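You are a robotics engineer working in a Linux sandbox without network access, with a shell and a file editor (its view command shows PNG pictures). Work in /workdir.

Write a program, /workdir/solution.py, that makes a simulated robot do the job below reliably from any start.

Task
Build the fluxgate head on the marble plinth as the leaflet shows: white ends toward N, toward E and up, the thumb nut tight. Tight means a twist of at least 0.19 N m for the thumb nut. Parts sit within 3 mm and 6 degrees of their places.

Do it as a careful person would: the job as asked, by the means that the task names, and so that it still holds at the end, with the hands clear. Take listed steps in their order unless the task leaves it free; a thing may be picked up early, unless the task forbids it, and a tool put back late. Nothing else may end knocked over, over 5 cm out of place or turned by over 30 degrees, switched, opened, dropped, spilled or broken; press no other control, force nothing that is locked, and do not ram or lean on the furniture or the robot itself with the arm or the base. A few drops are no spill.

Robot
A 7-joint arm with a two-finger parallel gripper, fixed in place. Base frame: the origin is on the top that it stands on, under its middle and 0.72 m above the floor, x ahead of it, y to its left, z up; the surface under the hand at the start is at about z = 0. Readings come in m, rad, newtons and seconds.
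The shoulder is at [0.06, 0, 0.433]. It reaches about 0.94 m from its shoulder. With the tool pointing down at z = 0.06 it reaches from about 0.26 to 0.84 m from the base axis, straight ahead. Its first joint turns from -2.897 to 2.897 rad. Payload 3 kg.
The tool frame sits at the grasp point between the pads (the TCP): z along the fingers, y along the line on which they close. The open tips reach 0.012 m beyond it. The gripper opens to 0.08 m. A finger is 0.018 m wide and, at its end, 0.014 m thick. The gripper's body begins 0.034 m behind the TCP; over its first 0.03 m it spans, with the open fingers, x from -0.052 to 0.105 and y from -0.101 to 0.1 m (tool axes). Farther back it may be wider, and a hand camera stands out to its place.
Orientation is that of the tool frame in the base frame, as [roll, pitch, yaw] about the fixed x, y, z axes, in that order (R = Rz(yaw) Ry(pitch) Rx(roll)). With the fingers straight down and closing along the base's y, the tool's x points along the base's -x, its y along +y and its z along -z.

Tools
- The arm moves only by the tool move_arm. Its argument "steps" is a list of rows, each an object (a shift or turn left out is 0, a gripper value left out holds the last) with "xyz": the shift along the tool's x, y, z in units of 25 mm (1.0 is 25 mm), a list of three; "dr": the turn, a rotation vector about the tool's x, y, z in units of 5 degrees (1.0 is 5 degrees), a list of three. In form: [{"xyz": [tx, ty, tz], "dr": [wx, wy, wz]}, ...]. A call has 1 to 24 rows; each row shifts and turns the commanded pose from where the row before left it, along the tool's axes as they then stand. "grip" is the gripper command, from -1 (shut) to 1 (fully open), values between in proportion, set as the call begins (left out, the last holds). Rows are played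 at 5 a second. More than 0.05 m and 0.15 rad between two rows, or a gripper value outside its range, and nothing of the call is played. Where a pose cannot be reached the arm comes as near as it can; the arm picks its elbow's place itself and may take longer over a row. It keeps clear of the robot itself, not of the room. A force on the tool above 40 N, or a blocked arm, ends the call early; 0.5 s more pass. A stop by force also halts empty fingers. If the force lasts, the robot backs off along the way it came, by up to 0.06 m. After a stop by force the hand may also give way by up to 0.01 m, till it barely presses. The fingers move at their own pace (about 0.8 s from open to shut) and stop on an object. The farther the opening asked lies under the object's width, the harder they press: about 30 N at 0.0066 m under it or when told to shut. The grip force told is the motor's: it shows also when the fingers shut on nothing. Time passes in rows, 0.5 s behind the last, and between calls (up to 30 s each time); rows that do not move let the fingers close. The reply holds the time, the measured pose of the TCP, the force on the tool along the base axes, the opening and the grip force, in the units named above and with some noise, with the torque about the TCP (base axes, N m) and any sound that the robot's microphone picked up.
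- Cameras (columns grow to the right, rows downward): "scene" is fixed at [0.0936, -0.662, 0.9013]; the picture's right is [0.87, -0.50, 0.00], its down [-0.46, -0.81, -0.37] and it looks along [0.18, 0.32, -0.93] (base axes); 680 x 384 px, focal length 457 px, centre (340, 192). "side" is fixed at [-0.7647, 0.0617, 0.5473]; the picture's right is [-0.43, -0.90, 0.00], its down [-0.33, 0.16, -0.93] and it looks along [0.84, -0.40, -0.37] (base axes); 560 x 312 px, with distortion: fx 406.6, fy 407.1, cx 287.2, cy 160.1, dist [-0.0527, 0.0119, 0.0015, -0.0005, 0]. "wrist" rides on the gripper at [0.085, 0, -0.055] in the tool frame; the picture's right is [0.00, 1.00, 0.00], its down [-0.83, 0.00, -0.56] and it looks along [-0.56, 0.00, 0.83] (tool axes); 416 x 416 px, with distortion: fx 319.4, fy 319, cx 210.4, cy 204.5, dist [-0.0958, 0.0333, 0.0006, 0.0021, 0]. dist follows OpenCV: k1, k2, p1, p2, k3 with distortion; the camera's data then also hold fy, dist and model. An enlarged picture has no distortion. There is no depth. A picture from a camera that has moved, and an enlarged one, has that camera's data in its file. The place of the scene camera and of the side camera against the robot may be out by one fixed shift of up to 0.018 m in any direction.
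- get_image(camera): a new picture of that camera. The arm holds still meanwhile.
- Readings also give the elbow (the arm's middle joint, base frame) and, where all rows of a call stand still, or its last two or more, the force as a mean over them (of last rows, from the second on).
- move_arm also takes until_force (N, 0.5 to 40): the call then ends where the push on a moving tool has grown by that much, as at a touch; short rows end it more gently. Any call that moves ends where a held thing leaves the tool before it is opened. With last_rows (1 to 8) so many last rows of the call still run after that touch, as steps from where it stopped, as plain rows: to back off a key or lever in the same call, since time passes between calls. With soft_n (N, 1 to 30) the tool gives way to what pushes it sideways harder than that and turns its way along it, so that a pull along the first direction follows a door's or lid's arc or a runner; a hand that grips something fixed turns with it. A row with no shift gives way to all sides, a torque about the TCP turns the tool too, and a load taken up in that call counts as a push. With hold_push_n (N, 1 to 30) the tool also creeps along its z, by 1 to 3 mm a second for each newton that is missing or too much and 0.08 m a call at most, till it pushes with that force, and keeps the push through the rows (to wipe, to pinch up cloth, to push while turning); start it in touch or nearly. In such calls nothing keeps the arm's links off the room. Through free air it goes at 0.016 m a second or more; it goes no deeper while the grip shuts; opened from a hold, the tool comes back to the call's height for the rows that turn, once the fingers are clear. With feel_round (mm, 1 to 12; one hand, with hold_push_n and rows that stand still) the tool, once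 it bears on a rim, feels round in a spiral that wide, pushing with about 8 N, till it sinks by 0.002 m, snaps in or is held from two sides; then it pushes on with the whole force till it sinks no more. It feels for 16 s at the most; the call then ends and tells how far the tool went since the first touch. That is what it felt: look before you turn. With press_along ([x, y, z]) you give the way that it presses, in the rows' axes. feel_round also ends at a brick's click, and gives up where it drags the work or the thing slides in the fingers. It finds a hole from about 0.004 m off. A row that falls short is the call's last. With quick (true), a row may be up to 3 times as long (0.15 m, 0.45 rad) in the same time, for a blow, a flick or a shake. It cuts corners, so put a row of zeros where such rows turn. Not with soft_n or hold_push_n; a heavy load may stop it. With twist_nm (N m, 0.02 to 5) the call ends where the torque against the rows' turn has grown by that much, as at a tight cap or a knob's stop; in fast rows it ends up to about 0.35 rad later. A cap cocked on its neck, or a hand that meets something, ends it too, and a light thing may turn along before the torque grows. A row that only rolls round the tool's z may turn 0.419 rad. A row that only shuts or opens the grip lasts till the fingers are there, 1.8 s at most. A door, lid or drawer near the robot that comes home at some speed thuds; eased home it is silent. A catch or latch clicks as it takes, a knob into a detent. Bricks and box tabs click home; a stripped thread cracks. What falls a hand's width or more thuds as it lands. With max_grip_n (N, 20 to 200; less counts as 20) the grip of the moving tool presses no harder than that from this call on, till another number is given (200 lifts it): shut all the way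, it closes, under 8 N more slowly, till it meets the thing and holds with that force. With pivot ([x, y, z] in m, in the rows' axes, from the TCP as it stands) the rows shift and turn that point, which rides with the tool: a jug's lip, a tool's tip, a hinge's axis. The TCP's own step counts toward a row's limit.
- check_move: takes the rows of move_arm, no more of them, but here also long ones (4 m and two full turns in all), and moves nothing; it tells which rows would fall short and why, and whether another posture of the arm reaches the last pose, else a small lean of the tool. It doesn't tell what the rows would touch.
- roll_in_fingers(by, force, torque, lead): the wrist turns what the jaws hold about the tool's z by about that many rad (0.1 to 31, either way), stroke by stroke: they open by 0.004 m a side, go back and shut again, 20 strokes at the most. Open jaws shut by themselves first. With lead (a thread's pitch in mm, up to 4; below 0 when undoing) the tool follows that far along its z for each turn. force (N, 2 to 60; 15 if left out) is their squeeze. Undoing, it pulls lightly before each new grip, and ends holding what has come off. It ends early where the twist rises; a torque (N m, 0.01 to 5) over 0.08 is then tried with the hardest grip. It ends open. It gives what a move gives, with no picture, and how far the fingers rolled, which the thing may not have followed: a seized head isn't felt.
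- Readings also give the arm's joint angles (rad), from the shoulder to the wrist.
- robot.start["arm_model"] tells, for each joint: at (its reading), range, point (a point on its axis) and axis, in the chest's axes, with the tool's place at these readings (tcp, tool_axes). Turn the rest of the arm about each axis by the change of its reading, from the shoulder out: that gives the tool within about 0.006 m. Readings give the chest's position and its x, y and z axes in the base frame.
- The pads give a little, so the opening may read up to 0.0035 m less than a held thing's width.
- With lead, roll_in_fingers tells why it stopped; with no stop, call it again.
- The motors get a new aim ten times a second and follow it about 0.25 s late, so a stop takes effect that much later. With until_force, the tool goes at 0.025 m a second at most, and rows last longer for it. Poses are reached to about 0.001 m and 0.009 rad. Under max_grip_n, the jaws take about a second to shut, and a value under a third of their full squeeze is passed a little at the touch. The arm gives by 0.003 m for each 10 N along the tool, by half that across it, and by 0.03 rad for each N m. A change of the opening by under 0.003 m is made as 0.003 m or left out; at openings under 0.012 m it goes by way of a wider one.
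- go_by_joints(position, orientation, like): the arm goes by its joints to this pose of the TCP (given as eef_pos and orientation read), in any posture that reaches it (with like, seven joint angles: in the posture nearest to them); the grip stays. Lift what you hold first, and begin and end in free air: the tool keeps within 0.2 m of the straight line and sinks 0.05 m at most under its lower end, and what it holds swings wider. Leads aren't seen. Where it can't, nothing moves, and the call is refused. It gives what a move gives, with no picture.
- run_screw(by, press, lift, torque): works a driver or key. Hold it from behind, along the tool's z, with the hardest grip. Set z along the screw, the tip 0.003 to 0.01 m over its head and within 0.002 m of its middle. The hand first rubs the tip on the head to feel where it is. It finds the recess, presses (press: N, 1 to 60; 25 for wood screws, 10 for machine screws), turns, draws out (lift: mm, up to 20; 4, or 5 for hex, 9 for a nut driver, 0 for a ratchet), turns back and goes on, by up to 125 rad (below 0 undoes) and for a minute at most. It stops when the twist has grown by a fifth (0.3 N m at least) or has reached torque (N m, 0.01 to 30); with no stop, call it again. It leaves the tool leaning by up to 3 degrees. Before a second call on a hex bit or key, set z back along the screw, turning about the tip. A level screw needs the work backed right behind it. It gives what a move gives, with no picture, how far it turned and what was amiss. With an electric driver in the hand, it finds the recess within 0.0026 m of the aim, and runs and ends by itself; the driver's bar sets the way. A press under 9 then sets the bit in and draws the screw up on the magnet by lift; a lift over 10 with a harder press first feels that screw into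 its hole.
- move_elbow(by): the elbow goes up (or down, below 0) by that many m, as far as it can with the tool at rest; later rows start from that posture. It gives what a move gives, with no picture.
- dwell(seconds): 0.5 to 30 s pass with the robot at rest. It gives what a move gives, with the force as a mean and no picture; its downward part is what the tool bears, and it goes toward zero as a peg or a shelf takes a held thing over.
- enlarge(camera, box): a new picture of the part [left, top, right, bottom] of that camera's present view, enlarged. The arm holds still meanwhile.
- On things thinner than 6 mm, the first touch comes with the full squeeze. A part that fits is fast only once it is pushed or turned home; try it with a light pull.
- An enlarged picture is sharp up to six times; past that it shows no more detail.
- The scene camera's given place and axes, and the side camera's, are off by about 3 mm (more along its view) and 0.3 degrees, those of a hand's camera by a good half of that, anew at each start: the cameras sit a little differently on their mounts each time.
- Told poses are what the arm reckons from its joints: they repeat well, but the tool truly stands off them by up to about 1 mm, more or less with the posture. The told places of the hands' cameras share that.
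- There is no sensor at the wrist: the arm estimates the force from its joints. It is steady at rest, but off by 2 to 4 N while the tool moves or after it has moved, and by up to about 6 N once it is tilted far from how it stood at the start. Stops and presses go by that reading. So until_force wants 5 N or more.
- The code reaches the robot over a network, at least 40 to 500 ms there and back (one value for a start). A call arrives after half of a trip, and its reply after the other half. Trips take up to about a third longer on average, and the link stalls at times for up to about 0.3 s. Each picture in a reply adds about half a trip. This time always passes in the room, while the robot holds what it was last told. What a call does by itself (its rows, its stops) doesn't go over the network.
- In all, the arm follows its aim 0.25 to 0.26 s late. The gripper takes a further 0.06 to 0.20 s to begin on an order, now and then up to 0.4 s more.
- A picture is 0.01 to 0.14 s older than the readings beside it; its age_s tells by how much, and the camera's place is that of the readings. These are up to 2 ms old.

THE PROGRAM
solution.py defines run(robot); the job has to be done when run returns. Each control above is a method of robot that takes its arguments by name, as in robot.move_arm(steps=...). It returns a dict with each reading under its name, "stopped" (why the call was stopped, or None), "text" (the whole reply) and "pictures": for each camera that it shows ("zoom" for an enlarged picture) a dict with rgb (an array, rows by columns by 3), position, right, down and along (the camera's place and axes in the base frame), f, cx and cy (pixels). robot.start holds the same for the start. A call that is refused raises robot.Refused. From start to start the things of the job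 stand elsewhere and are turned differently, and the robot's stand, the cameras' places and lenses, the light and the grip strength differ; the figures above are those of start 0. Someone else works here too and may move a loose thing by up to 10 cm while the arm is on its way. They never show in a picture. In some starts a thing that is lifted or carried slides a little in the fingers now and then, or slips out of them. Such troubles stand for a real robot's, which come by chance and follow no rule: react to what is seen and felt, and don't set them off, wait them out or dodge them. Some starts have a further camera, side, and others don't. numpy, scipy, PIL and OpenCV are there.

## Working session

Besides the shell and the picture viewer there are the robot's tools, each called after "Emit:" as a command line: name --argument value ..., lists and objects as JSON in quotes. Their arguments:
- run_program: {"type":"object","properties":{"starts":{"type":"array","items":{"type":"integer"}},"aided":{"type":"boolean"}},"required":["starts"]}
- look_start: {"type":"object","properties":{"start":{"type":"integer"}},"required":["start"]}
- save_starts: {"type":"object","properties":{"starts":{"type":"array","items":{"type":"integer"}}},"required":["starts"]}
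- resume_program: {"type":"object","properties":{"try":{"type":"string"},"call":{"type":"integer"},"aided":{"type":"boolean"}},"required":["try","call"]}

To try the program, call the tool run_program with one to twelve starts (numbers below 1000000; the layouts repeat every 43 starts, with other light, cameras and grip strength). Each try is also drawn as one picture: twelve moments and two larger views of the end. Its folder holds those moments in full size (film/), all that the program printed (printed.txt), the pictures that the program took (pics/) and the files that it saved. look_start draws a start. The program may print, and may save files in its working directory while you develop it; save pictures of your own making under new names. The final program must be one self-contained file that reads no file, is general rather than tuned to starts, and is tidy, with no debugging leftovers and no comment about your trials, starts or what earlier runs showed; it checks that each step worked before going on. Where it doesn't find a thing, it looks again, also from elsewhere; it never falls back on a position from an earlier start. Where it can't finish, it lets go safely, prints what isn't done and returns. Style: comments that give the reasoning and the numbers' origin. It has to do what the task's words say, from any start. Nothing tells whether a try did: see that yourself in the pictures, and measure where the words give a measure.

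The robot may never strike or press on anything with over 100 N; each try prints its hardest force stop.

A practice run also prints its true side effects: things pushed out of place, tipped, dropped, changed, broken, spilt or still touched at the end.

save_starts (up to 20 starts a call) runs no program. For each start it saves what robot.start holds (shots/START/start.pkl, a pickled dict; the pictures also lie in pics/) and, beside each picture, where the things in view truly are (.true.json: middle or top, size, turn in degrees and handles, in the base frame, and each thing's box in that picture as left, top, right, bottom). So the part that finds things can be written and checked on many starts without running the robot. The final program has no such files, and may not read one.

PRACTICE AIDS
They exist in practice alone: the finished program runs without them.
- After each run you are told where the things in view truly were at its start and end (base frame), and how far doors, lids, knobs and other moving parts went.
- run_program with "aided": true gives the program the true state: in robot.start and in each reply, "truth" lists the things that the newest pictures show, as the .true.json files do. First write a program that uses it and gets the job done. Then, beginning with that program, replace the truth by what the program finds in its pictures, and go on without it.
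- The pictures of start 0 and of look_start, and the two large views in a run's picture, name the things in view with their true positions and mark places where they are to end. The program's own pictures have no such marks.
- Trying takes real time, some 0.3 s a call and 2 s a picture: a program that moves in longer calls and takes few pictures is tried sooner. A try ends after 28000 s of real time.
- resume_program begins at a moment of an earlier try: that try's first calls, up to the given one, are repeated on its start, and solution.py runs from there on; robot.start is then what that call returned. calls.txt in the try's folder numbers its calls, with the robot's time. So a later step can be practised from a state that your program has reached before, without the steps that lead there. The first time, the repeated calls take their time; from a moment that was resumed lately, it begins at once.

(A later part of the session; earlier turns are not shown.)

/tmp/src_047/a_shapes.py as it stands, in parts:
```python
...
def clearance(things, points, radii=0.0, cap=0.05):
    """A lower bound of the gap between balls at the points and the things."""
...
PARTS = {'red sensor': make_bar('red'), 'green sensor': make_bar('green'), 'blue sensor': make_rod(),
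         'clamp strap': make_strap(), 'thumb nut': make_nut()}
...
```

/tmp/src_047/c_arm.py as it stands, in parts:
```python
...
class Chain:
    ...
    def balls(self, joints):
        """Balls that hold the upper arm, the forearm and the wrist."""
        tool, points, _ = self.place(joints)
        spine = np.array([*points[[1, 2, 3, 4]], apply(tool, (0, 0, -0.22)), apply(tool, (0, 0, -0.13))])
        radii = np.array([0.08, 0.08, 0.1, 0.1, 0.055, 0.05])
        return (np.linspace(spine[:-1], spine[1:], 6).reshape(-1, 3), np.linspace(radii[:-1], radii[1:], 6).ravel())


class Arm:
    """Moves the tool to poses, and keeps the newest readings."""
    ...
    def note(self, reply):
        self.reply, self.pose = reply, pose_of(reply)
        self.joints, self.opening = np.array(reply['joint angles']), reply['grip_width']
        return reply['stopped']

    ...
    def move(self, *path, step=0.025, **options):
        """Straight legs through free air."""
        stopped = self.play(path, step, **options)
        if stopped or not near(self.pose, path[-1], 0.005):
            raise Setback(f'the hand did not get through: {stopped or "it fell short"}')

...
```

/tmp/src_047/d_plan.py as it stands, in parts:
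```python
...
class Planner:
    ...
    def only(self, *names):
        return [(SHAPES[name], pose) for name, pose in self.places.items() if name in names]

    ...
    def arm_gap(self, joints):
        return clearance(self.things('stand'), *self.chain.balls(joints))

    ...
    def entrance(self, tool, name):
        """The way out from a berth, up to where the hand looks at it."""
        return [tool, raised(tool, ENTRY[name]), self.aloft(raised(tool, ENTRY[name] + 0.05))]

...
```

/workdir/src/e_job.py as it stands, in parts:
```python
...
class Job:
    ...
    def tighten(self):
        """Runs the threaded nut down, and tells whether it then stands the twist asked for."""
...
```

```bash
cd /workdir && cat src/c_arm.py src/d_plan.py
```

```text
# ---------------------------------------------------------------- the arm

# The pads slip on the nut's knurl at about 0.012 N m for each newton of grip, and so act as a clutch.
SQUEEZE = 30


def pose_of(reply):
    return frame(reply['eef_pos'], Rotation.from_euler('xyz', reply['orientation']).as_rotvec())


class Chain:
    """The arm's joints, as the robot's own model tells them."""

    def __init__(self, start):
        model = start['arm_model']
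        chest = frame(start['chest position'])
        chest[:3, :3] = np.transpose(start['chest axes'])
        self.at, self.limits = np.array(model['at']), np.array(model['range'])
        self.points = apply(chest, model['point'])
        self.axes = model['axis'] @ chest[:3, :3].T / norm(model['axis'], axis=1, keepdims=True)
        self.tool = pose_of(start)
        self.shoulder = self.points[0]

    def place(self, joints):
        """The tool's pose, and each joint's point and axis."""
        pose, points, axes = np.eye(4), [], []
        for point, axis, turn in zip(self.points, self.axes, joints - self.at):
            points.append(apply(pose, point))
            axes.append(pose[:3, :3] @ axis)
            about = frame(turn=axis * turn)
            about[:3, 3] = point - about[:3, :3] @ point
            pose = pose @ about
        return pose @ self.tool, np.array(points), np.array(axes)

    def bearing(self, point):
        return np.arctan2(*(point - self.shoulder)[1::-1])

    def guess(self, pose, swivel=0.0):
        """A posture to solve from, with the elbow straight up or swung aside."""
        bearing, middle = self.bearing(pose[:3, 3]), self.limits[6].mean()
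        wrist = middle + (bearing - yaw_of(pose) - middle) % (2 * np.pi) - np.pi
        return np.array([bearing - 0.7 * swivel, 0.4, swivel, 2.0, 0, np.pi - 2.4, wrist])

    def spans(self, pose):
        """Whether the arm is long enough: 0.72 m to the wrist, which is 0.21 m behind the TCP and 0.088 m aside."""
        *across, along = apply(inv(pose), self.shoulder) + 0.21 * UP
        return np.hypot(norm(across) - 0.088, along) < 0.72

    def solve(self, pose, joints, slack=0.03):
        """Joint angles for a pose near the given ones, the third joint kept; None if out of reach."""
        if not self.spans(pose):
            return None
        joints, free = np.array(joints, float), [0, 1, 3, 4, 5, 6]
        for _ in range(25):
            tool, points, axes = self.place(joints)
            miss = np.r_[pose[:3, 3] - tool[:3, 3], 0.3 * turn_of(pose @ inv(tool))]    # 1 rad as 0.3 m
            if norm(miss) < 0.3 * MM:
                return joints if self.slack(joints) > slack else None
            jacobian = np.c_[np.cross(axes, tool[:3, 3] - points), 0.3 * axes][free]
            step = np.linalg.solve(jacobian @ jacobian.T + 1e-5 * np.eye(6), jacobian @ miss)
            joints[free] += step / max(1, np.abs(step).max() / 0.4)
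        return None

    def slack(self, joints):
        """How far (rad) the joints are from their limits, and the elbow from straight (0.47 rad)."""
        return min((joints - self.limits[:, 0]).min(), (self.limits[:, 1] - joints).min(), joints[3] - 0.55)

    def balls(self, joints):
        """Balls that hold the upper arm, the forearm and the wrist."""
        tool, points, _ = self.place(joints)
        spine = np.array([*points[[1, 2, 3, 4]], apply(tool, (0, 0, -0.22)), apply(tool, (0, 0, -0.13))])
        radii = np.array([0.08, 0.08, 0.1, 0.1, 0.055, 0.05])
        return (np.linspace(spine[:-1], spine[1:], 6).reshape(-1, 3), np.linspace(radii[:-1], radii[1:], 6).ravel())


class Arm:
    """Moves the tool to poses, and keeps the newest readings."""

    def __init__(self, robot):
        self.robot = robot
        self.chain = Chain(robot.start)
        self.note(robot.start)

    def note(self, reply):
        self.reply, self.pose = reply, pose_of(reply)
        self.joints, self.opening = np.array(reply['joint angles']), reply['grip_width']
        return reply['stopped']

    def rows(self, path, step):
        """From the measured pose, so that each move makes up for what friction left over from the last."""
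        poses = [self.pose] + stations([self.pose, *path], step)
        changes = [inv(a) @ b for a, b in zip(poses, poses[1:])]
        return [{'xyz': (c[:3, 3] / 0.025).tolist(), 'dr': (turn_of(c) / (5 * DEG)).tolist()} for c in changes]

    def can_follow(self, *path):
        return not self.robot.check_move(steps=self.rows(path, 0.03)[:24]).get('would fall short')

    def play(self, path, step, **options):
        """Gives the reason if the move was stopped."""
        rows = self.rows(path, step)
        for first in range(0, len(rows), 24):
            if self.note(self.robot.move_arm(steps=rows[first:first + 24], **options)):
                break
        return self.reply['stopped']

    def move(self, *path, step=0.025, **options):
        """Straight legs through free air."""
        stopped = self.play(path, step, **options)
        if stopped or not near(self.pose, path[-1], 0.005):
            raise Setback(f'the hand did not get through: {stopped or "it fell short"}')

    def creep(self, *path):
        """Close to other things: at 25 mm/s, and ready to stop at a touch. The force reads up to 6 N off."""
        self.move(*path, until_force=10.0)

    def feel(self, *path, force=7.0):
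        """Along a path until something resists. A stop comes 0.25 s late: at 7 mm/s that adds some 5 N."""
        return self.play(path, 1.4 * MM, until_force=force)

    def feel_round(self):
        """Presses down lightly and lets the robot seek the opening in a spiral."""
        self.note(self.robot.move_arm(steps=[{}] * 5, hold_push_n=8, feel_round=4,
                                      press_along=(-self.pose[2, :3]).tolist()))

    def roll(self, by, torque):
        """Turns the thumb nut on, stroke by stroke, till the torque is felt. Gives how far the fingers went."""
        self.note(self.robot.roll_in_fingers(by=by, force=SQUEEZE, lead=PITCH / MM, torque=torque))
        return self.reply['fingers rolled']

    def nudge(self, turn):
        """Grips, turns about the tool's z and lets go. Gives the twist that stood against the turn.

        The joints' friction adds to the reading, but stays as it is while only the fingers open.
        """
        self.note(self.robot.move_arm(steps=[{}] * 8 + [{'dr': [0, 0, turn / (5 * DEG)]}], grip=-1))
        loaded = np.array(self.reply['ft_torque'])
        self.open_to(self.opening + 0.012)
        return (self.reply['ft_torque'] - loaded) @ self.pose[:3, 2]

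    def swing(self, joints, pose=None):
        """By the joints, in legs short enough for the robot to take the way that was checked."""
        legs = np.linspace(self.joints, joints, int(np.abs(joints - self.joints)[:6].max()) + 2)[1:]
        for leg in legs:
            end = pose if pose is not None and np.allclose(leg, joints) else self.chain.place(leg)[0]
            try:
                stopped = self.note(self.robot.go_by_joints(
                    position=end[:3, 3].tolist(), like=leg.tolist(),
                    orientation=Rotation.from_matrix(end[:3, :3]).as_euler('xyz').tolist()))
            except self.robot.Refused as refusal:
                stopped = refusal
            if stopped:
                raise Setback(f'the arm did not get there: {stopped}')

    def open_to(self, opening):
        """0 shuts. The rows give the fingers the 1.2 s that they may take."""
        self.note(self.robot.move_arm(steps=[{}] * 4, grip=min(opening / 0.04 - 1, 1.0)))

    def rest(self):
        self.note(self.robot.dwell(seconds=0.5))


# ---------------------------------------------------------------- planning

SHAPES = {'plinth': PLINTH, 'block': BLOCK, 'rest': REST, 'table': TABLE, **PARTS,
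          'leaflet': LEAFLET, 'wall': WALL, 'stand': STAND}
FURNITURE = ('leaflet', 'wall')
ROUND = ('blue sensor', 'thumb nut')        # about their z

HOVER = 0.075       # the camera has a part in the middle of its picture from this far back
POISE = 0.026       # from this far back the fingertips are just clear of any part
TRAVEL = 0.16       # the fingertips then pass 28 mm over the finished head
# How far over its seat each part is still 4 mm clear of what takes it.
ENTRY = {'red sensor': 0.013, 'green sensor': 0.013, 'blue sensor': 0.036, 'clamp strap': 0.047, 'thumb nut': 0.017}
FIRST_TURN = 1.5    # rad: the nut is turned so far onto its thread before the fingers first open

# How each part can lie on the bare table, the handiest way first.
LIES = {'red sensor': [frame(0.008 * UP)], 'green sensor': [frame(0.008 * UP)],
        'blue sensor': [SAME, frame(0.008 * UP, (0, np.pi / 2, 0))], 'clamp strap': [SAME], 'thumb nut': [SAME]}

Grip = namedtuple('Grip', 'cost tool opening width held')
Load = namedtuple('Load', 'name width held')        # held: the part's pose in the tool frame


def upright(name, pose):
    """Whether it is a round part on end, which is the same from all sides."""
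    return name in ROUND and abs(pose[2, 2]) > 0.95


def holds(name, pose):
    """Where the fingers can take a part: (cost, yaws, point, width, fingertips' level) in the base frame."""
    if upright(name, pose):
        # High on the rod, to end over its socket; on the nut's disc, to end over the strap.
        spots = [(0, (0, 0, 66), 16, 11) if name == 'blue sensor' else (0, (0, 0, 8.5), 25.8, 5.5)]
    elif name == 'blue sensor':
        spots = [(abs(z - 66) / 15, (0, 0, z), 14.3 if 28 < z < 54 else 16, 6.5) for z in (66, 52, 38, 24, 10)]
    elif name == 'thumb nut':
        spots = [(0, (0, 0, 8.5), 25.8, 9)]
    elif name == 'clamp strap':
        # The strap ends on the green sensor, so no fingertip may stand out under it.
        # A deeper hold serves only to fetch it.
        spots = [(abs(x) / 15 + extra, (x, 0, 4.5), 26 + x / 12, below) for x in (0, -20, 20, -44, 44)
                 for extra, below in ((0, 3.7), (1, 10), (2, 16.5))]
    else:
        spots = [(abs(x) / 15, (x, 0, 0), 15.7 if abs(x) > 30 else 14.1, 6.5) for x in (0, -12, 12, -22, 22, -41, 41)]
    along = np.arctan2(*pose[1::-1, 2 if name in ROUND else 0])
    yaws = all_round(24) if upright(name, pose) else along + all_round(2)
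    points = apply(pose, np.array([spot[1] for spot in spots]) * MM)
    bottom = apply(pose, PARTS[name].corners)[:, 2].min()
    found = [(cost, yaws, point, width * MM, point[2] - below * MM)
             for (cost, _, width, below), point in zip(spots, points)]
    if name == 'blue sensor' and abs(pose[2, 2]) < 0.05:        # by its ends, should it have rolled against something
        found += [(4, yaws + np.pi / 2, points[2] + apply(flat(0, 0, along), (0, aside * MM, 0)), 76 * MM, bottom + MM)
                  for aside in (0, 5, -5)]
    return [(*hold, max(level, min(bottom, 0.004) + MM)) for *hold, level in found]


def both_ways(*degrees):
    return np.unique([degrees, np.negative(degrees)]) * DEG


def grips(name, pose, heading=0.0):
    """The ways to take a part, the plainest first, and of equals the one nearest to a heading.

    The hand may lean along the pads (pitch) or across them (roll). It may also come
    askew onto a long part, which then turns to the pads as they close.
    """
    def price(yaw, pitch, roll, skew):
        cost = (abs(pitch) / 15 + abs(roll) / 4 + abs(skew) / 10) / DEG
        if name in ROUND and pose[2, 2] < 0.95:     # fallen over: the farther the hand can right it the better
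            cost += angle(-pointing_down(yaw, pitch)[:3, 2], pose[:3, 2]) / (4 * DEG)
        return cost

    lying_long = name != 'thumb nut' and not upright(name, pose)
    leans = list(itertools.product(both_ways(0, 6, 12, 24, 35, 45),
                                   both_ways(0, 8, 18, 28) if name == 'clamp strap' else both_ways(0, 8),
                                   both_ways(0, 10, 20, 30, 45, 60) if lying_long else both_ways(0)))
    ways = [(cost + price(yaw, *lean), yaw, *lean, *hold)
            for cost, yaws, *hold in holds(name, pose) for yaw in yaws for lean in leans]
    for cost, yaw, pitch, roll, skew, point, width, level in sorted(
            ways, key=lambda way: way[0] - 0.07 * math.cos(way[1] - heading)):
        tool = pointing_down(yaw, pitch, roll)
        # 7 mm of air at each pad, but 3 mm in a roll, which takes the lower finger toward the table.
        span = width / np.cos(skew) + 0.018 * abs(np.tan(skew))
        opening = min(round(span + (0.006 if roll else 0.014), 3), 0.08)
        way = tool[2, :3] * (1, 0, 1) / norm(tool[2, 0:3:2])            # upward, along the pads
        lowest = -np.abs(tool[2, :3]) @ (0.009, opening / 2 + 0.014, TIP)
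        rise = (level - lowest - point[2]) / (way @ tool[2, :3])
        cover = np.abs(way) @ (0.009, 0, TIP) - rise                    # of the pads beyond the part's middle
        # Askew, the pads' edges touch first. One that comes onto the part's end squeezes it out.
        edge = norm(point - apply(pose, PARTS[name].middle)) + (0.009 + width / 2 * abs(np.sin(skew))) / np.cos(skew)
        flank = min(PARTS[name].radius, 0.048) + 0.005
        if 3 * MM < cover < 12 * MM and span < 0.077 and (skew == 0 or edge < flank):
            tool[:3, 3] = point + tool[:3, :3] @ way * rise
            turned = frame(point) @ flat(0, 0, skew) @ frame(-point) @ tool
            yield Grip(cost, turned, opening, width, inv(tool) @ pose)


def spins(name):
    """The turns that leave a part's place as it is."""
    return [flat(0, 0, yaw * DEG) for yaw in (range(0, 360, 15) if name in ROUND else (0,))]


class Planner:
    """Chooses grips and ways that the arm reaches and that touch nothing else."""

    def __init__(self, arm, places):
        self.arm, self.chain, self.places = arm, arm.chain, places

    def things(self, *but):
        return [(SHAPES[name], pose) for name, pose in self.places.items() if name not in but]

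    def only(self, *names):
        return [(SHAPES[name], pose) for name, pose in self.places.items() if name in names]

    def hand_gap(self, tool, opening, name=None, load=None):
        """The room round the hand, less 3 mm for its body and 8 mm toward the furniture, which is known less well.

        The fingers come near things only by feel, and may touch the named part. A load counts as part of the hand.
        """
        fingers, body = apply(tool, finger_skin(round(opening, 3))), apply(tool, HAND_SKIN)
        carried = apply(tool @ load.held, PARTS[load.name].skin) if load else np.empty((0, 3))
        gap = clearance(self.things(*FURNITURE), body, 0.003)
        if gap > 0:
            gap = clearance(self.only(*FURNITURE), np.vstack([carried, body]), 0.008, gap)
        if gap > 0:
            gap = clearance(self.things(name), np.vstack([carried, fingers]), 0, gap)
        return gap

    def arm_gap(self, joints):
        return clearance(self.things('stand'), *self.chain.balls(joints))

    def follow(self, path, opening, name=None, load=None):
        """The postures at a path's corners, or None if the arm cannot follow it freely.

        The elbow stays straight up unless a joint would then come near its limit.
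        """
        if (not self.chain.spans(path[0]) or self.hand_gap(path[0], opening, name, load) <= 0
                or any(self.hand_gap(pose, opening, name, load) <= 0 for pose in stations(path, 0.015, 0.15))):
            return None
        best = 0.0, None
        for swivel in (0, 0.4, -0.4, 0.8, -0.8):
            joints, postures = self.chain.guess(path[0], swivel), []
            for pose in path:
                joints = self.chain.solve(pose, joints)
                if joints is None or self.arm_gap(joints) <= 0:
                    break
                postures.append(joints)
            else:
                slack = min(map(self.chain.slack, postures))
                if slack > best[0] + (0.05 if best[1] else 0):
                    best = slack, postures
            if best[0] > 0.12:
                break
        return best[1]

    def aloft(self, pose, height=0.0):
        """The pose lifted to a height, and shifted to where the arm is neither folded nor stretched.

        The wrist is 0.21 m behind the TCP and 0.088 m nearer the base; the elbow
        has room to spare while it is 0.235 to 0.69 m from the shoulder.
        """
        pose = raised(pose, max(height - pose[2, 3], 0))
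        *across, up = apply(pose, (0, 0, -0.21)) - self.chain.shoulder
        least, most = 0.088 + np.sqrt(np.maximum(np.square((0.235, 0.69)) - up ** 2, 0))
        return frame(np.r_[across, 0] * (np.clip(norm(across), least, most) / norm(across) - 1)) @ pose

    def approach(self, tool):
        """The way out from a grip for the empty hand, up to where it looks at the part."""
        return [tool, backed(tool, POISE), self.aloft(backed(tool, HOVER))]

    def lift(self, tool):
        """The way out with a part: straight up first, and farther from the block or the plinth, which have holes."""
        rise = 0.05 if tool[2, 3] > 0.045 else 0.02
        return [tool, raised(tool, rise), self.aloft(backed(raised(tool, rise), HOVER - rise))]

    def entrance(self, tool, name):
        """The way out from a berth, up to where the hand looks at it."""
        return [tool, raised(tool, ENTRY[name]), self.aloft(raised(tool, ENTRY[name] + 0.05))]

    def strain(self, path, opening, name):
        """What it costs to have the tool at the start of a path and leave by it; None if that cannot be done."""
        postures = self.follow([*path, self.aloft(path[-1], TRAVEL)], opening, name)
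        if postures is None:
            return None
        tight = max(0.0, 1 - min(map(self.chain.slack, postures)) / 0.3)
        return 2 * tight ** 3 + 2 * abs(postures[0][2]) + 0.1 * abs(postures[0][6] - self.arm.joints[6])

    def berths(self, load, place):
        """(cost, tool pose) for each free way of holding the load at a place, the cheapest first."""
        found = []
        for spin in spins(load.name):
            tool = place @ spin @ inv(load.held)
            if tool[2, 2] < -0.5:
                cost = self.strain(self.entrance(tool, load.name), load.width + 0.005, load.name)
                if cost is not None:
                    found.append((cost, tool))
        return sorted(found, key=lambda berth: berth[0])

    def seatings(self, load):
        """The berths at the load's seat. The nut has to lie on the tool's z, and the wrist needs room to turn it."""
        seat = self.places['plinth'] @ SEATS[load.name]
        if load.name != 'thumb nut':
            return self.berths(load, seat)
        if load.held[2, 2] > -np.cos(4 * DEG) or norm(apply(load.held, 0.0085 * UP)[:2]) > 3 * MM:
            return []
        return [(cost, tool) for cost, tool in self.berths(load, seat)
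                if self.follow([tool, tool @ flat(0, 0, FIRST_TURN)], load.width, load.name)]

    def effort(self, name, grip):
        """What it costs to take a grip and lift the part; None if that cannot be done."""
        def room(pose):
            points = apply(pose, PARTS[name].skin)
            return min(clearance(self.things(name, 'table', 'block', 'rest'), points),
                       clearance(self.only(*FURNITURE), points, 0.008))

        cost = self.strain(self.approach(grip.tool), grip.opening, name)
        if cost is None or room(grip.tool @ grip.held) < min(0.003, room(self.places[name]) - 1e-4):
            return None         # out of reach, or the part would turn into something
        if self.strain(self.lift(grip.tool), grip.width, name) is None:
            return None
        gap = clearance(self.things(name, 'table'), apply(grip.tool, HAND_SKIN))
        return grip.cost + cost + max(0.0, 2 - gap / 0.01)      # under 20 mm of room count against it

    def choose(self, name, barred=()):
        """The best grip, or None. Having to lay the part down and grip it anew costs like a lean of 45 degrees."""
        best, seatable = (np.inf, None), {}
        for grip in grips(name, self.places[name], yaw_of(self.arm.pose)):
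            if grip.cost > best[0] - 0.2:
                break
            key = tuple(np.round(grip.held[:3, 2:] if name in ROUND else grip.held[:3], 3).ravel())
            if any(near(grip.tool, tool, 0.006, turn) for tool, turn in barred) or (
                    seatable.get(key) == [] and grip.cost + 3 > best[0]):
                continue
            cost = self.effort(name, grip)
            if cost is None or cost > best[0]:
                continue
            if key not in seatable:
                seatable[key] = self.seatings(Load(name, grip.width, grip.held))
            cost += seatable[key][0][0] if seatable[key] else 3
            if cost < best[0]:
                best = cost, grip
        return best[1]

    def drag(self, name):
        """A way to draw a part into the open under the shut fingertips: the tool's pose on it, and the shift."""
        pose, others = self.places[name], self.things(name, 'table')
        points = apply(pose, PARTS[name].skin)

        def room(shift):
            return clearance(others, points + shift + 0.002 * UP, cap=0.1)

        # A round part on its side rolls at half the fingertips' pace, and has left them behind after 24 mm.
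        rolls = name in ROUND and not upright(name, pose)
        least = min(room(0), 0.003) - MM
        ways = [way for way in ring(1, 0, 16) if all(room(way * far) > least for far in (0.015, 0.03))]
        topples = name == 'blue sensor' and not rolls
        for way in [] if topples else sorted(ways, key=lambda way: -room(way * 0.04))[:5]:
            shift = way * 0.024 / max(norm(np.cross(way, pose[:3, 2])) * rolls, 0.5)
            for pitch, (_, _, point, *_), yaw in itertools.product(
                    np.array([0, 6, 12, 24]) * DEG, holds(name, pose), all_round(24)):
                top = points[norm((points - point)[:, :2], axis=1) < 0.015, 2].max()
                tool = pointing_down(yaw, -pitch)
                tool[:3, 3] = (*point[:2], top) - 0.003 * way - apply(tool, (0.009 * np.sign(pitch), 0, TIP))
                over = raised(tool, 0.004)      # the last bit is by feel
                if (self.strain(self.approach(over), 0, name) is not None
                        and self.strain([over, *self.approach(frame(shift) @ over)], 0, name) is not None):
                    return tool, shift
        raise Setback(f'the hand cannot get at the {name}')

    def layby(self, load):
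        """A berth on the bare table, if possible one from which a plain grip takes the load to its seat."""
        name, here = load.name, self.arm.pose[:3, 3]
        # The table's top reaches well beyond this stretch in front of the leaflet, where the parts lie.
        spots = apply(self.places['leaflet'], box(np.arange(-0.25, 0.31, 0.04), np.arange(-0.44, -0.16, 0.04), (0,)))
        awkward = np.abs(norm(spots[:, :2] - self.chain.shoulder[:2], axis=1) - 0.48)
        spots = [spot for spot in spots[np.argsort(norm(spots - here, axis=1) + 2 * awkward)]
                 if clearance(self.things('table'), spot[None] + 0.01 * UP, cap=0.1) > PARTS[name].radius + 0.02][:20]
        yaws = yaw_of(self.arm.pose @ load.held) + np.array([0, 30, -30, 60, -60, 90, -90, 140, -140]) * DEG
        found = []
        for lie, spot in itertools.product(LIES[name], spots):
            for yaw in yaws[:1] if upright(name, lie) else yaws:
                place = flat(*spot[:2], yaw) @ frame(-apply(lie, PARTS[name].middle) * (1, 1, 0)) @ lie
                # After a deep hold the fingertips reach the table first, and the part falls the last millimetres.
                tips = apply(place @ inv(load.held), finger_skin(round(load.width + 0.005, 3)))[:, 2].min()
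                for _, tool in self.berths(load, raised(place, 0 if name in ROUND else max(0.0005 - tips, 0)))[:1]:
                    _, plainest = next(itertools.groupby(grips(name, place), key=lambda grip: grip.cost))
                    if any(self.strain(self.approach(grip.tool), grip.opening, name) is not None
                           and self.seatings(Load(name, grip.width, grip.held)) for grip in plainest):
                        return tool
                    found.append(tool)
        return found[0] if found else self.tipping(load, spots)

    def tipping(self, load, spots):
        """A berth for a load that cannot be laid flat: as nearly upright as may be, to tip the rest by itself.

        Near the table the hand can turn through 75 degrees, so a nut that is upside down comes onto its edge first.
        """
        name, width, held = load
        points = np.vstack([apply(held, PARTS[name].corners), finger_skin(round(width + 0.005, 3))])
        pitches = sorted(np.arange(-45, 61, 3) * DEG, key=lambda pitch: -(pointing_down(0, pitch) @ held)[2, 2])
        yaws = yaw_of(self.arm.pose) + np.array([0, 45, -45, 90, -90, 135, -135, 180]) * DEG
        for pitch, spot, yaw in itertools.product(pitches, spots, yaws):
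            tool = pointing_down(yaw, pitch)
            tool[:3, 3] = spot + UP * (0.0005 - apply(tool, points)[:, 2].min())
            if self.strain(self.entrance(tool, name), width + 0.005, name) is not None:
                return tool
        raise Setback(f'there is no place to lay the {name} down')

    def route(self, way, opening, name=None, load=None):
        """How to get to the outer end of a way: the pose to rise to, then the postures to swing through."""
        here = self.arm.pose
        hang = here[2, 3] - apply(here @ load.held, PARTS[load.name].corners)[:, 2].min() if load else 0
        for height in TRAVEL + max(hang - 0.02, 0) + np.array([0, 0.06, 0.12, 0.2]):
            up = self.aloft(here, height)
            start = self.chain.solve(up, self.arm.joints, slack=-0.2)       # the robot's own elbow may do better
            down = self.follow([*way, self.aloft(way[-1], height)], opening, name)
            if start is not None and down is not None and all(
                    min(self.hand_gap(self.chain.place(joints)[0], opening, name, load), self.arm_gap(joints)) > 0
                    for joints in np.linspace(start, down[-1], 25)[1:]):
                return up, down[-1], down[-2]
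        raise Setback('there is no free way for the arm')
```

```bash
cd /workdir && cat dev/hooks.py && ls && ls -d */047* 2>/dev/null; ls -d 047* 2>/dev/null | head -20
```

```text
# ================================================================ development hooks
import pickle as _pickle, time as _time, traceback as _tb
from PIL import Image as _Image
_n = [0]; _T0 = _time.time(); _fits = []; _job = [None]
_names = {id(v): k for k, v in SHAPES.items()}
def _p(T): return f'{(T[:3,3]*1e3).round(1).tolist()} yaw {yaw_of(T)/DEG:.1f} tilt {np.degrees(np.arccos(min(1,abs(T[2,2])))):.1f}'
_View_init = View.__init__
def _vi(self, picture, *a, **k):
    _View_init(self, picture, *a, **k); self.picture = picture
View.__init__ = _vi
_fit = fit
def fit(views, shape, pose, others=(), *a, **k):
    r = _fit(views, shape, pose, others, *a, **k); _n[0] += 1
    nm = _names.get(id(shape))
    print(f'   fit#{_n[0]} {nm} share {r[1]:.2f} {_p(r[0])} d {((r[0]-pose)[:3,3]*1e3).round(1).tolist()}'
          + (f' mount {(r[2][:3,3]*1e3).round(2)} {(turn_of(r[2])/DEG).round(2)}' if r[2] is not None else ''))
    _fits.append(dict(n=_n[0], views=[(v.picture, v.pose, [(h[1], _job[0].arm.opening) for h in v.hand]) for v in views], name=nm, pose=pose,
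                      others=[(_names.get(id(s)), p) for s, p in others], a=a, k=k, result=r))
    return r
def _trace(cls, name, show=lambda s, a, r: ''):
    f = getattr(cls, name)
    def g(self, *a, **k):
        try: r = f(self, *a, **k)
        except Setback as e:
            if not getattr(e, 'told', 0): print(f'!! {name}: {e}'); e.told = 1
            raise
        print(f'{name} {show(self, a, r)}'); return r
    setattr(cls, name, g)
_st = lambda s: f"t={s.reply['t']} {_p(s.pose)} F={s.reply['contact_force']} w={s.opening} {(s.reply['stopped'] or '')[:110]}{' HEARD ' + str(s.reply['heard']) if s.reply.get('heard') else ''}"
_trace(Arm, 'play', lambda s, a, r: f"err {((s.pose-a[0][-1])[:3,3]*1e3).round(1).tolist()} " + _st(s) + (' SOUND ' + str(s.reply.get('sound')) if s.reply.get('sound') else ''))
_trace(Arm, 'swing', lambda s, a, r: f"dq {np.abs(s.joints-a[0]).max():.2f} q {s.joints.round(1).tolist()} " + _st(s))
_trace(Arm, 'open_to', lambda s, a, r: f"{a[0]:.3f} f={s.reply['finger_force']} " + _st(s))
_trace(Arm, 'feel_round', lambda s, a, r: _st(s))
_trace(Arm, 'roll', lambda s, a, r: f"by {a[0]:.1f} rolled {s.reply.get('fingers rolled')} strokes {s.reply.get('strokes')} " + _st(s))
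_trace(Job, 'lower', lambda s, a, r: f'=== {r} h {(s.arm.pose[2,3]-a[0][2,3])*1e3:.1f}')
_trace(Job, 'thread', lambda s, a, r: f'=== {r}')
_trace(Arm, 'can_follow', lambda s, a, r: str(r))
_trace(Planner, 'choose', lambda s, a, r: a[0] + (f' cost {r.cost:.1f} {_p(r.tool)} x {inv(r.held)[0,3]*1e3:.0f} o {r.opening}' if r else ' NONE'))
_trace(Job, 'sight_load', lambda s, a, r: f"held {(s.load.held[:3,3]*1e3).round(2).tolist()} x {s.load.held[:3,0].round(3).tolist()} z {s.load.held[:3,2].round(3).tolist()}")
_trace(Job, 'match', lambda s, a, r: f"{a[0]} {_p(s.places[a[0]]) if r else None}")
_trace(Job, 'candidates', lambda s, a, r: a[0] + ' ' + ' '.join(f'{c[0]:.2f}@{(c[1][:3,3]*1e3).round().astype(int).tolist()}' for c in r[:3]))
for _m in ('draw_out', 'survey', 'examine', 'seems_home', 'spot_plinth', 'pick', 'seat', 'tighten', 'set_aside', 'find', 'install'):
    _trace(Job, _m, lambda s, a, r: f"=== {a[0] if a and isinstance(a[0], str) else ''} {r if r is not None else ''} real {_time.time()-_T0:.0f}s")
_Job_init = Job.__init__
def _ji(self, robot): _Job_init(self, robot); _job[0] = self
Job.__init__ = _ji
_run = run
def run(robot):
    import sys as _sys, io as _io
    _out = _sys.stdout; _log = open('trace.txt', 'w')
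    class _Tee:
        buf = ''
        def write(self, t):
            _log.write(t); self.buf += t
            while '\n' in self.buf:
                l, self.buf = self.buf.split('\n', 1)
                if l.startswith(('Once', 'Stopped', 'Not done', 'The head', 'Traceback', '  File', 'DROP', 'set_aside', 'examine', 'draw_out')) or 'Error' in l: _out.write(l[:120] + '\n')
        def flush(self): _log.flush()
    _sys.stdout = _Tee()
    try: _run(robot)
    except Exception: print(_tb.format_exc())
    finally: _pickle.dump(_fits, open('fits.pkl', 'wb')); _log.close(); _sys.stdout = _out; print(f'real {_time.time()-_T0:.0f}s')
_nudge = Arm.nudge
def _nd(self, t):
    r = _nudge(self, t); print(f'nudge {r:.2f} {self.reply["stopped"] or ""}'); return r
Arm.nudge = _nd
build.sh
dev
pics
runs
sheet.py
shots
solution.py
src
start0
runs/047_start132
runs/047_start141
runs/047_start143
runs/047_start144
runs/047_start145
runs/047_start146
runs/047_start147
runs/047_start148
runs/047_start237
runs/047_start239
runs/047_start243
runs/047_start245
```

```bash
cd /workdir && sed -n 295,356p src/e_job.py; cat dev/mkresume.py
```

```text
            if share > best[0] and apply(pose, shape.corners)[:, 2].min() > -2 * MM:
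                best = share, pose
            if best[0] > SURE and len(views) == 1 and name != 'thumb nut':      # that looks much the same upside down
                break
        self.places.pop(name, None)
        if best[1] is not None:
            self.put(name, best[1])
        return name in self.places

    def sight(self, name):
        """Measures a part that the hand is over. Tells whether it was there."""
        self.arm.rest()
        shape, old = PARTS[name], self.places[name]
        for reach in (0.025, 0.16):
            view = self.eye.view(apply(old, shape.corners) if reach < 0.1 else None, reach)
            found = self.candidates(name, view, apply(old, shape.middle), reach + shape.radius / 2)
            if self.match(name, [view], [old] + [pose for score, pose in found[:3] if score > 0.7], ON_TABLE):
                return True
        return False

    def examine(self, name, point):
        """Seeks a part that may lie anyhow near a point, also on other things. Tells whether it is there."""
        self.places.pop(name, None)
        self.arm.open_to(0.08)      # out of the camera's way
        views = list(self.circle(point))
        if len(views) < 2:
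            return False
        turns, variants = tumbles(name)
        heights = np.arange(0.008, 0.12, 0.004)     # from the table to the top of the head
        found = search(views, PARTS[name].marks, turns, point, 0.12, self.others(name), 0.004, heights)
        plain = [pose for view in views for score, pose in self.candidates(name, view, point, 0.12)[:1] if score > 0.7]
        there = self.match(name, views, plain + [pose @ variant for _, pose in found for variant in variants], ANYHOW)
        for key in HOLDERS.values():
            if key in self.places and norm(self.places[key][:3, 3] - point) < 0.12:
                self.sight_holder(key, views)
        return there

    def sight_holder(self, name, views):
        """Measures the block or the rest anew, for a falling part may have shifted it."""
        shape, old, others = SHAPES[name], self.places[name], self.others(name)
        marks = [mark for mark in shape.marks if mark[0] != 'white']
        found = search(views, marks, headings(all_round(48)), old[:3, 3], 0.07, others)
        guesses = [old] + [pose for _, pose in found[:1]]
        pose, share, _ = max((fit(views, shape, guess, others) for guess in guesses), key=lambda result: result[1])
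        if share > CLEAR:
            self.places[name] = pose

    def find(self, name):
        """Looks over the whole work anew, and examines what may be the part, where it fell, and the plinth."""
        for _ in range(3):
            tried = []
            for view in self.overviews():
                self.spot_plinth(view, known=True)
                self.spot_parts(view)
                plinth = apply(self.places['plinth'], 0.04 * UP)
                clues = [(0.85, self.falls.get(name, plinth)), (0.7, plinth)]
                clues += [(score, apply(pose, PARTS[name].middle))
                          for score, pose in self.candidates(name, view, plinth, 0.55)[:2]]
                for score, point in sorted(clues, key=lambda clue: -clue[0]):
                    if score > 0.6 and all(norm(point - old) > 0.06 for old in tried):
                        tried.append(point)
                        if self.examine(name, point):
"""mkresume.py RUN:START:PATTERN[:lost] ...: writes dev/resume.py, which lets a resumed try go on from the first trace line with the pattern"""
exec(open('dev/scn.py').read().split("def scene")[0])
import base64,zlib
data={}
for arg in sys.argv[1:]:
    run,s,pat,*lost=arg.split(':'); d=f'runs/{run}_start{s}'
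    st=pickle.load(open(f'shots/{s}/start.pkl','rb')); F=pickle.load(open(d+'/fits.pkl','rb'))
    mount=[f['result'][2] for f in F if f['result'][2] is not None][-1]
    pic,pose,_=next(f for f in F if f['name']=='leaflet')['views'][0]; smount=inv(View(pic).told)@pose
    for p in st['pictures'].values(): p['rgb']=np.zeros_like(p['rgb'])
    L=open(d+'/trace.txt').read().split('\n'); k=next(i for i,l in enumerate(L) if re.search(pat,l))
    n=max(int(re.search(r'#(\d+)',l)[1]) for l in L[:k] if 'fit#' in l)
    pl={'table':SAME}
    for f in F[:n]: pl.update({a:b for a,b in f['others']})
    pl['wall']=pl['leaflet']; seated=[l[12:].split('  ')[0] for l in L[:k+1] if l.startswith('install ===')]
    m=re.search(r't=([\d.]+) (\[.*?\])',[l for l in L[:k] if re.search(r't=[\d.]+ \[',l)][-1]); t=float(m[1])
    call=max(int(l.split()[0]) for l in open(d+'/calls.txt') if float(l.split()[1])<=t+.05)
    data[arg]=dict(start=st,places=pl,seated=seated,mount=mount,smount=smount,lost=bool(lost),at=np.array(eval(m[2]))/1e3); print(f'{run}_start{s} call {call} {seated}')
open('dev/resume.py','w').write(f'''
import base64, zlib
_data = _pickle.loads(zlib.decompress(base64.b64decode({base64.b64encode(zlib.compress(pickle.dumps(data)))!r})))
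_ji2 = Job.__init__; _install = Job.install
def _resumed(self, robot):
    now = robot.start; d = min(_data.values(), key=lambda d: norm(d['at'] - now['eef_pos']))
    robot.start = d['start']; _ji2(self, robot); self.arm.note({{'stopped': None, **now}})
    self.places.update(d['places']); self.eye.mount = d['mount']; self.scene_mount = d['smount']; self.seated[:] = d['seated']
    self.put_plinth(self.places['plinth']); name = list(PARTS)[len(self.seated)]
    if d['lost']: self.falls[name] = self.arm.pose[:3, 3] * (1, 1, 0) + .03 * UP; self.places.pop(name, None)
Job.__init__ = _resumed; Job.survey = lambda self: None
Job.install = lambda self, name: name in self.seated or _install(self, name)
''')
```

```bash
cd /workdir && ls runs/047_start146 && tail -45 runs/047_start146/calls.txt | cut -c1-200 && grep -n "roll\|^swing" runs/047_start146/trace.txt | tail -8 | cut -c1-220; cat dev/x_twist.py | head -50
```

```text
calls.txt
film
film.png
fits.pkl
pics
printed.txt
solution.py
trace.txt
300 572.5 s move_arm
301 573.7 s dwell
302 573.9 s enlarge
303 574.2 s enlarge
304 575.5 s move_arm
305 577.4 s move_arm
306 583.4 s move_arm
307 584.8 s move_arm
308 588.6 s move_arm
309 590.0 s move_arm
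310 641.4 s roll_in_fingers
311 642.9 s move_arm
312 644.0 s move_arm
313 695.6 s roll_in_fingers
314 697.0 s move_arm
315 698.5 s move_arm
316 748.1 s roll_in_fingers
317 749.6 s move_arm
318 751.1 s move_arm
319 754.2 s move_arm
320 755.9 s move_arm
321 759.1 s move_arm
322 761.0 s move_arm
323 764.1 s move_arm
324 765.8 s move_arm
325 769.6 s move_arm
326 772.1 s move_arm
327 775.2 s move_arm
328 776.9 s move_arm
329 780.1 s move_arm
330 781.8 s move_arm
331 784.9 s move_arm
332 786.6 s move_arm
333 789.7 s move_arm
334 791.4 s move_arm
335 794.5 s move_arm
336 796.6 s move_arm
337 799.7 s move_arm
338 801.4 s move_arm
339 803.6 s move_arm
340 804.8 s dwell
341 805.0 s enlarge
342 805.4 s enlarge
343 806.9 s dwell
344 810.2 s move_arm
411:swing dq 0.03 q [-1.0, 0.4, -0.0, 2.3, 0.0, 0.4, 1.8] t=501.9 [342.2, -450.6, 160.4] yaw 17.4 tilt 0.0 F=[-3.6, -1.9, 0.7] w=0.0799 
412:swing dq 0.02 q [-1.2, 0.4, 0.0, 2.3, -0.0, 0.4, -1.8] t=509.4 [263.8, -487.9, 160.1] yaw -142.3 tilt 0.2 F=[-0.1, -0.2, -0.6] w=0.0799 
467:swing dq 0.01 q [-1.1, 0.4, 0.0, 2.3, -0.0, 0.4, -1.9] t=542.0 [298.7, -461.7, 160.3] yaw -135.1 tilt 0.2 F=[-1.8, -2.2, 0.2] w=0.0799 
468:swing dq 0.01 q [-1.1, 0.6, 0.0, 2.3, -0.0, 0.3, -1.9] t=543.2 [299.0, -461.7, 91.0] yaw -135.2 tilt 0.3 F=[-0.6, -0.4, 0.0] w=0.0799 
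487:swing dq 0.09 q [-1.0, 0.0, -0.1, 3.0, -0.1, 0.1, -0.1] t=567.0 [218.6, -273.8, 168.9] yaw 133.2 tilt 1.0 F=[-0.2, 2.0, -0.3] w=0.0245 
507:roll by 13.0 rolled 13.003 strokes 6 t=641.4 [203.1, -248.1, 105.9] yaw 22.5 tilt 1.5 F=[-2.2, 0.7, -2.4] w=0.0388 
510:roll by 13.0 rolled 13.003 strokes 5 t=695.6 [202.9, -247.6, 101.8] yaw -3.5 tilt 0.4 F=[-1.3, -0.5, 0.7] w=0.0388 
513:roll by 12.2 rolled 9.931 strokes 5 t=748.1 [202.9, -247.2, 102.3] yaw 7.6 tilt 0.3 F=[-0.9, 0.3, 1.6] w=0.0398 the twist at the wrist rose to the torque asked for

def run(robot):
    arm = Arm(robot)
    def nut():
        t = [t for t in arm.reply.get('truth', []) if 'nut' in t['name']]
        return t[0].get('yaw') if t else None
    spot = arm.pose[:3, 3].copy(); spot[2] = 0.1025
    def centre(back):
        back += max(arm.joints[6] + 1.8 - arm.chain.limits[6, 1], 0)
        arm.move(frame(spot) @ pointing_down(yaw_of(arm.pose) + back))
    def nudge(rows, apart):
        rows = [{'dr': [0, 0, r / 5]} for r in rows]
        if apart: arm.open_to(0); arm.note(robot.move_arm(steps=rows))
        else: arm.note(robot.move_arm(steps=[{}] * 6 + rows, grip=-1))
        a = arm.reply['ft_torque'][2]; arm.open_to(0.036); return a - arm.reply['ft_torque'][2]
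    for rows, apart in (([3], 0), ([3], 1), ([4.5, 4.5], 0), ([3, 3, 3], 0), ([9], 0)):
        centre(0)
        print(rows, apart, np.round([nudge(rows, apart) for _ in range(10)], 2).tolist(), nut(), arm.reply['t'])
```

```bash
cd /workdir && ls runs/047_start146/film; sed -n 500,540p runs/047_start146/trace.txt | cut -c1-200; grep -h "^swing" runs/047_*/trace.txt | wc -l; for d in runs/047_*; do echo $d $(grep "^roll" $d/trace.txt | tail -1 | sed 's/.*t=[0-9.]* //' | cut -c1-50); done
```

```text
00_0s.png
01_30s.png
02_54s.png
03_88s.png
04_133s.png
05_171s.png
06_241s.png
07_299s.png
08_410s.png
09_572s.png
10_696s.png
11_810s.png
play err [0.0, 0.0, 4.4] t=584.8 [203.0, -247.8, 107.7] yaw 133.3 tilt 0.6 F=[0.5, -1.4, 0.1] w=0.0245 stopped in row 4: the force on the tool changed by as much as was asked; the commanded pose now l
lower === True h 0.4
play err [0.1, 0.0, -0.3] t=588.6 [203.1, -247.8, 107.4] yaw 47.4 tilt 0.6 F=[-1.2, 1.0, 4.3] w=0.0245 
play err [0.0, 0.0, -5.0] t=590.0 [203.1, -247.8, 107.4] yaw 47.3 tilt 0.6 F=[-1.4, 0.9, 1.0] w=0.0245 stopped in row 3: the force on the tool changed by as much as was asked; the commanded pose now l
thread === True
seat ===   real 838s
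install === thumb nut  real 838s
roll by 13.0 rolled 13.003 strokes 6 t=641.4 [203.1, -248.1, 105.9] yaw 22.5 tilt 1.5 F=[-2.2, 0.7, -2.4] w=0.0388 
open_to 0.040 f=0.0 t=642.9 [203.1, -248.1, 105.9] yaw 22.5 tilt 1.5 F=[-2.2, 0.7, -2.4] w=0.0388 
play err [-0.1, -0.6, -0.3] t=644.0 [203.0, -248.4, 103.1] yaw 22.5 tilt 0.1 F=[-1.3, 0.5, 0.7] w=0.0388 
roll by 13.0 rolled 13.003 strokes 5 t=695.6 [202.9, -247.6, 101.8] yaw -3.5 tilt 0.4 F=[-1.3, -0.5, 0.7] w=0.0388 
open_to 0.040 f=0.1 t=697.0 [202.9, -247.7, 101.8] yaw -3.5 tilt 0.4 F=[-1.3, -0.6, 0.7] w=0.0388 
play err [-0.5, -0.2, 0.0] t=698.5 [202.6, -248.0, 103.4] yaw 16.9 tilt 0.4 F=[-2.5, -1.0, 0.5] w=0.0388 
roll by 12.2 rolled 9.931 strokes 5 t=748.1 [202.9, -247.2, 102.3] yaw 7.6 tilt 0.3 F=[-0.9, 0.3, 1.6] w=0.0398 the twist at the wrist rose to the torque asked for
open_to 0.040 f=0.0 t=749.6 [202.9, -247.2, 102.3] yaw 7.6 tilt 0.3 F=[-0.9, 0.3, 1.5] w=0.0398 
play err [0.1, -0.4, 0.0] t=751.1 [203.2, -248.2, 103.4] yaw 22.7 tilt 0.3 F=[-2.4, 0.1, -0.1] w=0.0398 
open_to 0.037 f=0.0 t=755.9 [203.2, -247.6, 103.6] yaw 19.6 tilt 0.2 F=[-1.2, 0.9, 1.7] w=0.0371 
nudge 0.14 
open_to 0.037 f=0.1 t=761.0 [203.7, -247.7, 103.4] yaw 16.6 tilt 0.2 F=[-4.1, -2.1, -0.5] w=0.0371 
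nudge -0.01 
open_to 0.037 f=0.1 t=765.8 [203.0, -247.4, 103.0] yaw 13.6 tilt 0.2 F=[-2.5, -1.1, -0.2] w=0.0367 
nudge 0.06 
open_to 0.037 f=0.0 t=772.1 [203.0, -247.6, 103.1] yaw 10.6 tilt 0.2 F=[-2.7, -0.4, -0.9] w=0.0367 
nudge 0.01 
open_to 0.037 f=0.1 t=776.9 [202.7, -247.1, 103.0] yaw 7.8 tilt 0.1 F=[-3.6, -1.0, 1.6] w=0.0367 
nudge 0.22 
open_to 0.037 f=0.0 t=781.8 [203.3, -247.5, 103.3] yaw 4.6 tilt 0.2 F=[-2.4, 0.8, 0.2] w=0.0367 
nudge 0.30 
open_to 0.037 f=0.1 t=786.6 [203.1, -247.3, 103.5] yaw 1.7 tilt 0.2 F=[-1.8, -0.1, -0.2] w=0.0367 
nudge 0.29 
open_to 0.037 f=0.1 t=791.4 [203.5, -247.5, 103.1] yaw -1.4 tilt 0.1 F=[-3.2, -0.1, -0.3] w=0.0371 
nudge 0.20 
open_to 0.037 f=0.1 t=796.6 [202.9, -248.1, 103.0] yaw -4.5 tilt 0.3 F=[-2.7, -0.1, -0.7] w=0.0371 
nudge 0.27 
open_to 0.037 f=0.1 t=801.4 [202.5, -247.6, 103.4] yaw -7.2 tilt 0.2 F=[-2.0, 0.1, 0.8] w=0.0371 
nudge 0.19 
tighten ===  True real 1191s
play err [1.2, 0.0, 0.2] t=803.6 [219.6, -275.3, 170.6] yaw -7.3 tilt 0.1 F=[1.4, -0.6, -0.1] w=0.0371 
   fit#191 plinth share 0.81 [243.6, -272.6, -0.6] yaw -76.9 tilt 0.0 d [-0.9, 0.6, -0.6]
   fit#192 thumb nut share 0.98 [203.0, -247.1, 86.1] yaw -77.3 tilt 1.1 d [0.3, 0.1, 0.6]
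seems_home === thumb nut True real 1197s
361
runs/047_start132 [542.7, -78.9, 101.4] yaw 101.0 tilt 0.6 F=[0.3, 2
runs/047_start141 [334.7, 432.1, 100.1] yaw 126.2 tilt 0.3 F=[-1.2,
runs/047_start143 [287.6, 402.8, 99.9] yaw -126.8 tilt 0.6 F=[-0.6,
runs/047_start144 [463.7, 56.4, 99.8] yaw 121.5 tilt 0.0 F=[-1.5, 0.
runs/047_start145 [237.8, -452.6, 103.1] yaw 41.3 tilt 0.2 F=[1.1, 0
runs/047_start146 [202.9, -247.2, 102.3] yaw 7.6 tilt 0.3 F=[-0.9, 0
runs/047_start147 [500.6, 33.3, 104.3] yaw 154.5 tilt 0.9 F=[-1.1, 0
runs/047_start148 [312.7, -270.2, 100.6] yaw -16.8 tilt 0.1 F=[2.2,
runs/047_start237 [418.3, 173.0, 102.8] yaw -159.6 tilt 0.6 F=[0.3,
runs/047_start239 [299.1, -323.7, 103.1] yaw 17.8 tilt 0.6 F=[-1.0,
runs/047_start243 [401.7, 363.0, 106.4] yaw -120.6 tilt 0.3 F=[-1.7,
runs/047_start245 [291.7, -365.1, 100.7] yaw 17.3 tilt 0.6 F=[0.1, 0
```

View /workdir/runs/047_start146/film.png

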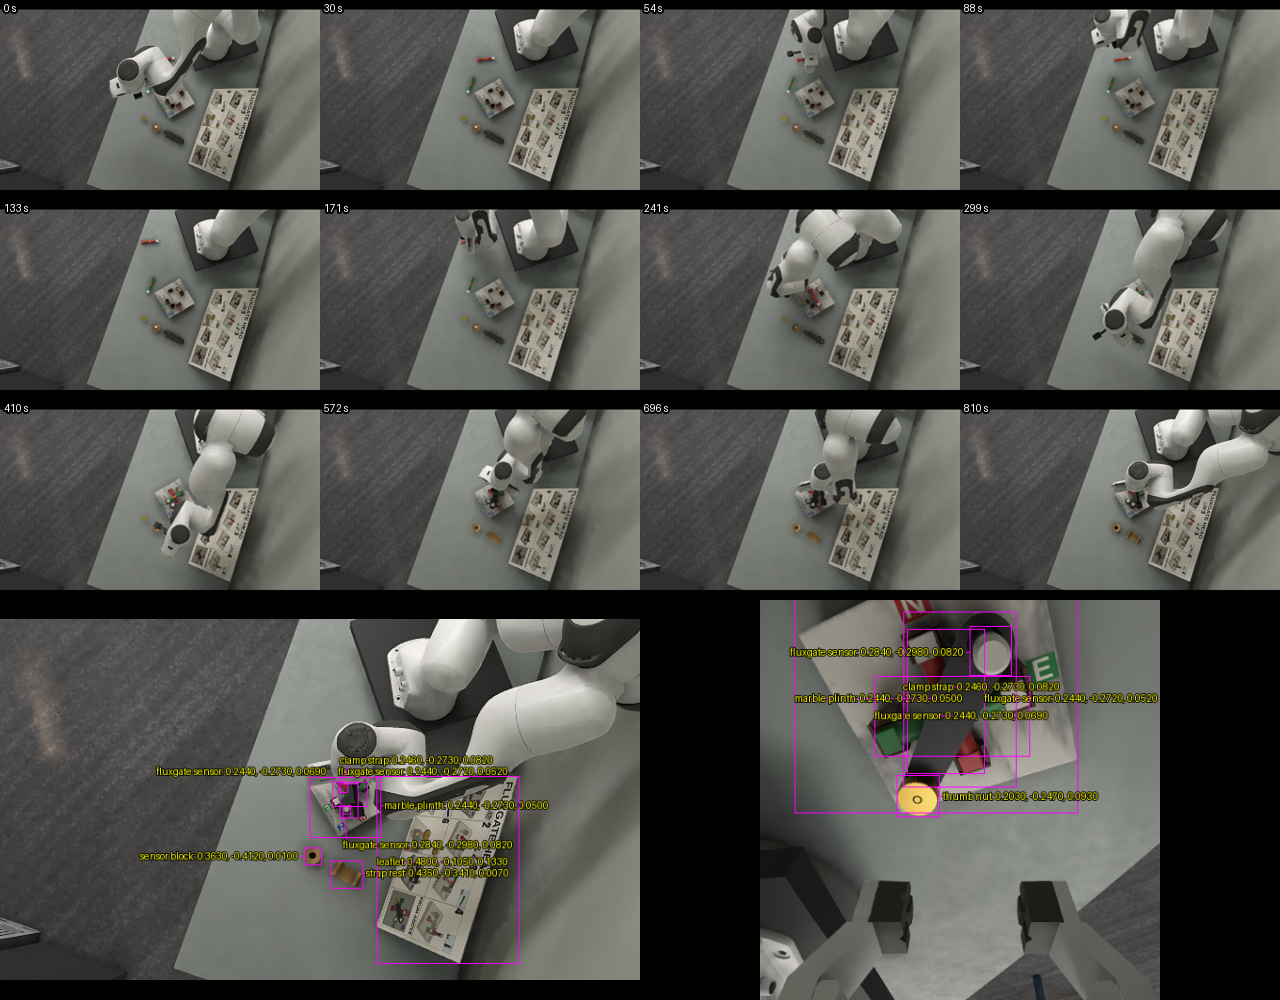

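```bash
cd /workdir && python dev/mkresume.py "047:146:^roll by" && cat > dev/x_elbow.py <<'EOF'

_note = Arm.note
def _nt(self, reply):
    r = _note(self, reply)
    if _job[0] is not None and hasattr(_job[0], 'planner'):
        print(f"Once t={reply['t']} q={self.joints.round(2).tolist()} elbow z {reply['elbow'][2]:.3f} gap {_job[0].planner.arm_gap(self.joints):.3f} wall {clearance(_job[0].planner.only('wall','leaflet'), *self.chain.balls(self.joints), cap=1):.3f}")
    return r
Arm.note = _nt
def _b(self):
    self.seated[:] = list(PARTS)[:4]
    print('Once', self.arm.chain.limits.round(2).tolist()); print('Once', self.tighten())
    self.arm.move(*self.planner.entrance(self.arm.pose, 'thumb nut')[1:], step=0.012)
    for k in range(3):
        r = self.robot.move_elbow(by=0.2); self.arm.note(r); print('Once', r['stopped'], r['eef_pos'])
Job.build = _b
EOF
sed -i 's/name = list(PARTS)\[len(self.seated)\]/name = list(PARTS)[min(len(self.seated), 4)]/' dev/mkresume.py && python dev/mkresume.py "047:146:^roll by" && grep -n "def clearance" -A14 src/a_shapes.py && ./build.sh dev/hooks.py dev/resume.py dev/x_elbow.py
```

```text
Traceback (most recent call last):
  File "/workdir/dev/mkresume.py", line 7, in <module>
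    st=pickle.load(open(f'shots/{s}/start.pkl','rb')); F=pickle.load(open(d+'/fits.pkl','rb'))
                   ~~~~^^^^^^^^^^^^^^^^^^^^^^^^^^^^^
FileNotFoundError: [Errno 2] No such file or directory: 'shots/146/start.pkl'
Traceback (most recent call last):
  File "/workdir/dev/mkresume.py", line 7, in <module>
    st=pickle.load(open(f'shots/{s}/start.pkl','rb')); F=pickle.load(open(d+'/fits.pkl','rb'))
                   ~~~~^^^^^^^^^^^^^^^^^^^^^^^^^^^^^
FileNotFoundError: [Errno 2] No such file or directory: 'shots/146/start.pkl'
```

Emit:
save_starts --starts '[146]'

```text
shots/146: start.pkl, pics/000_scene.true.json, pics/000_wrist.true.json, pics/000_side.true.json
```

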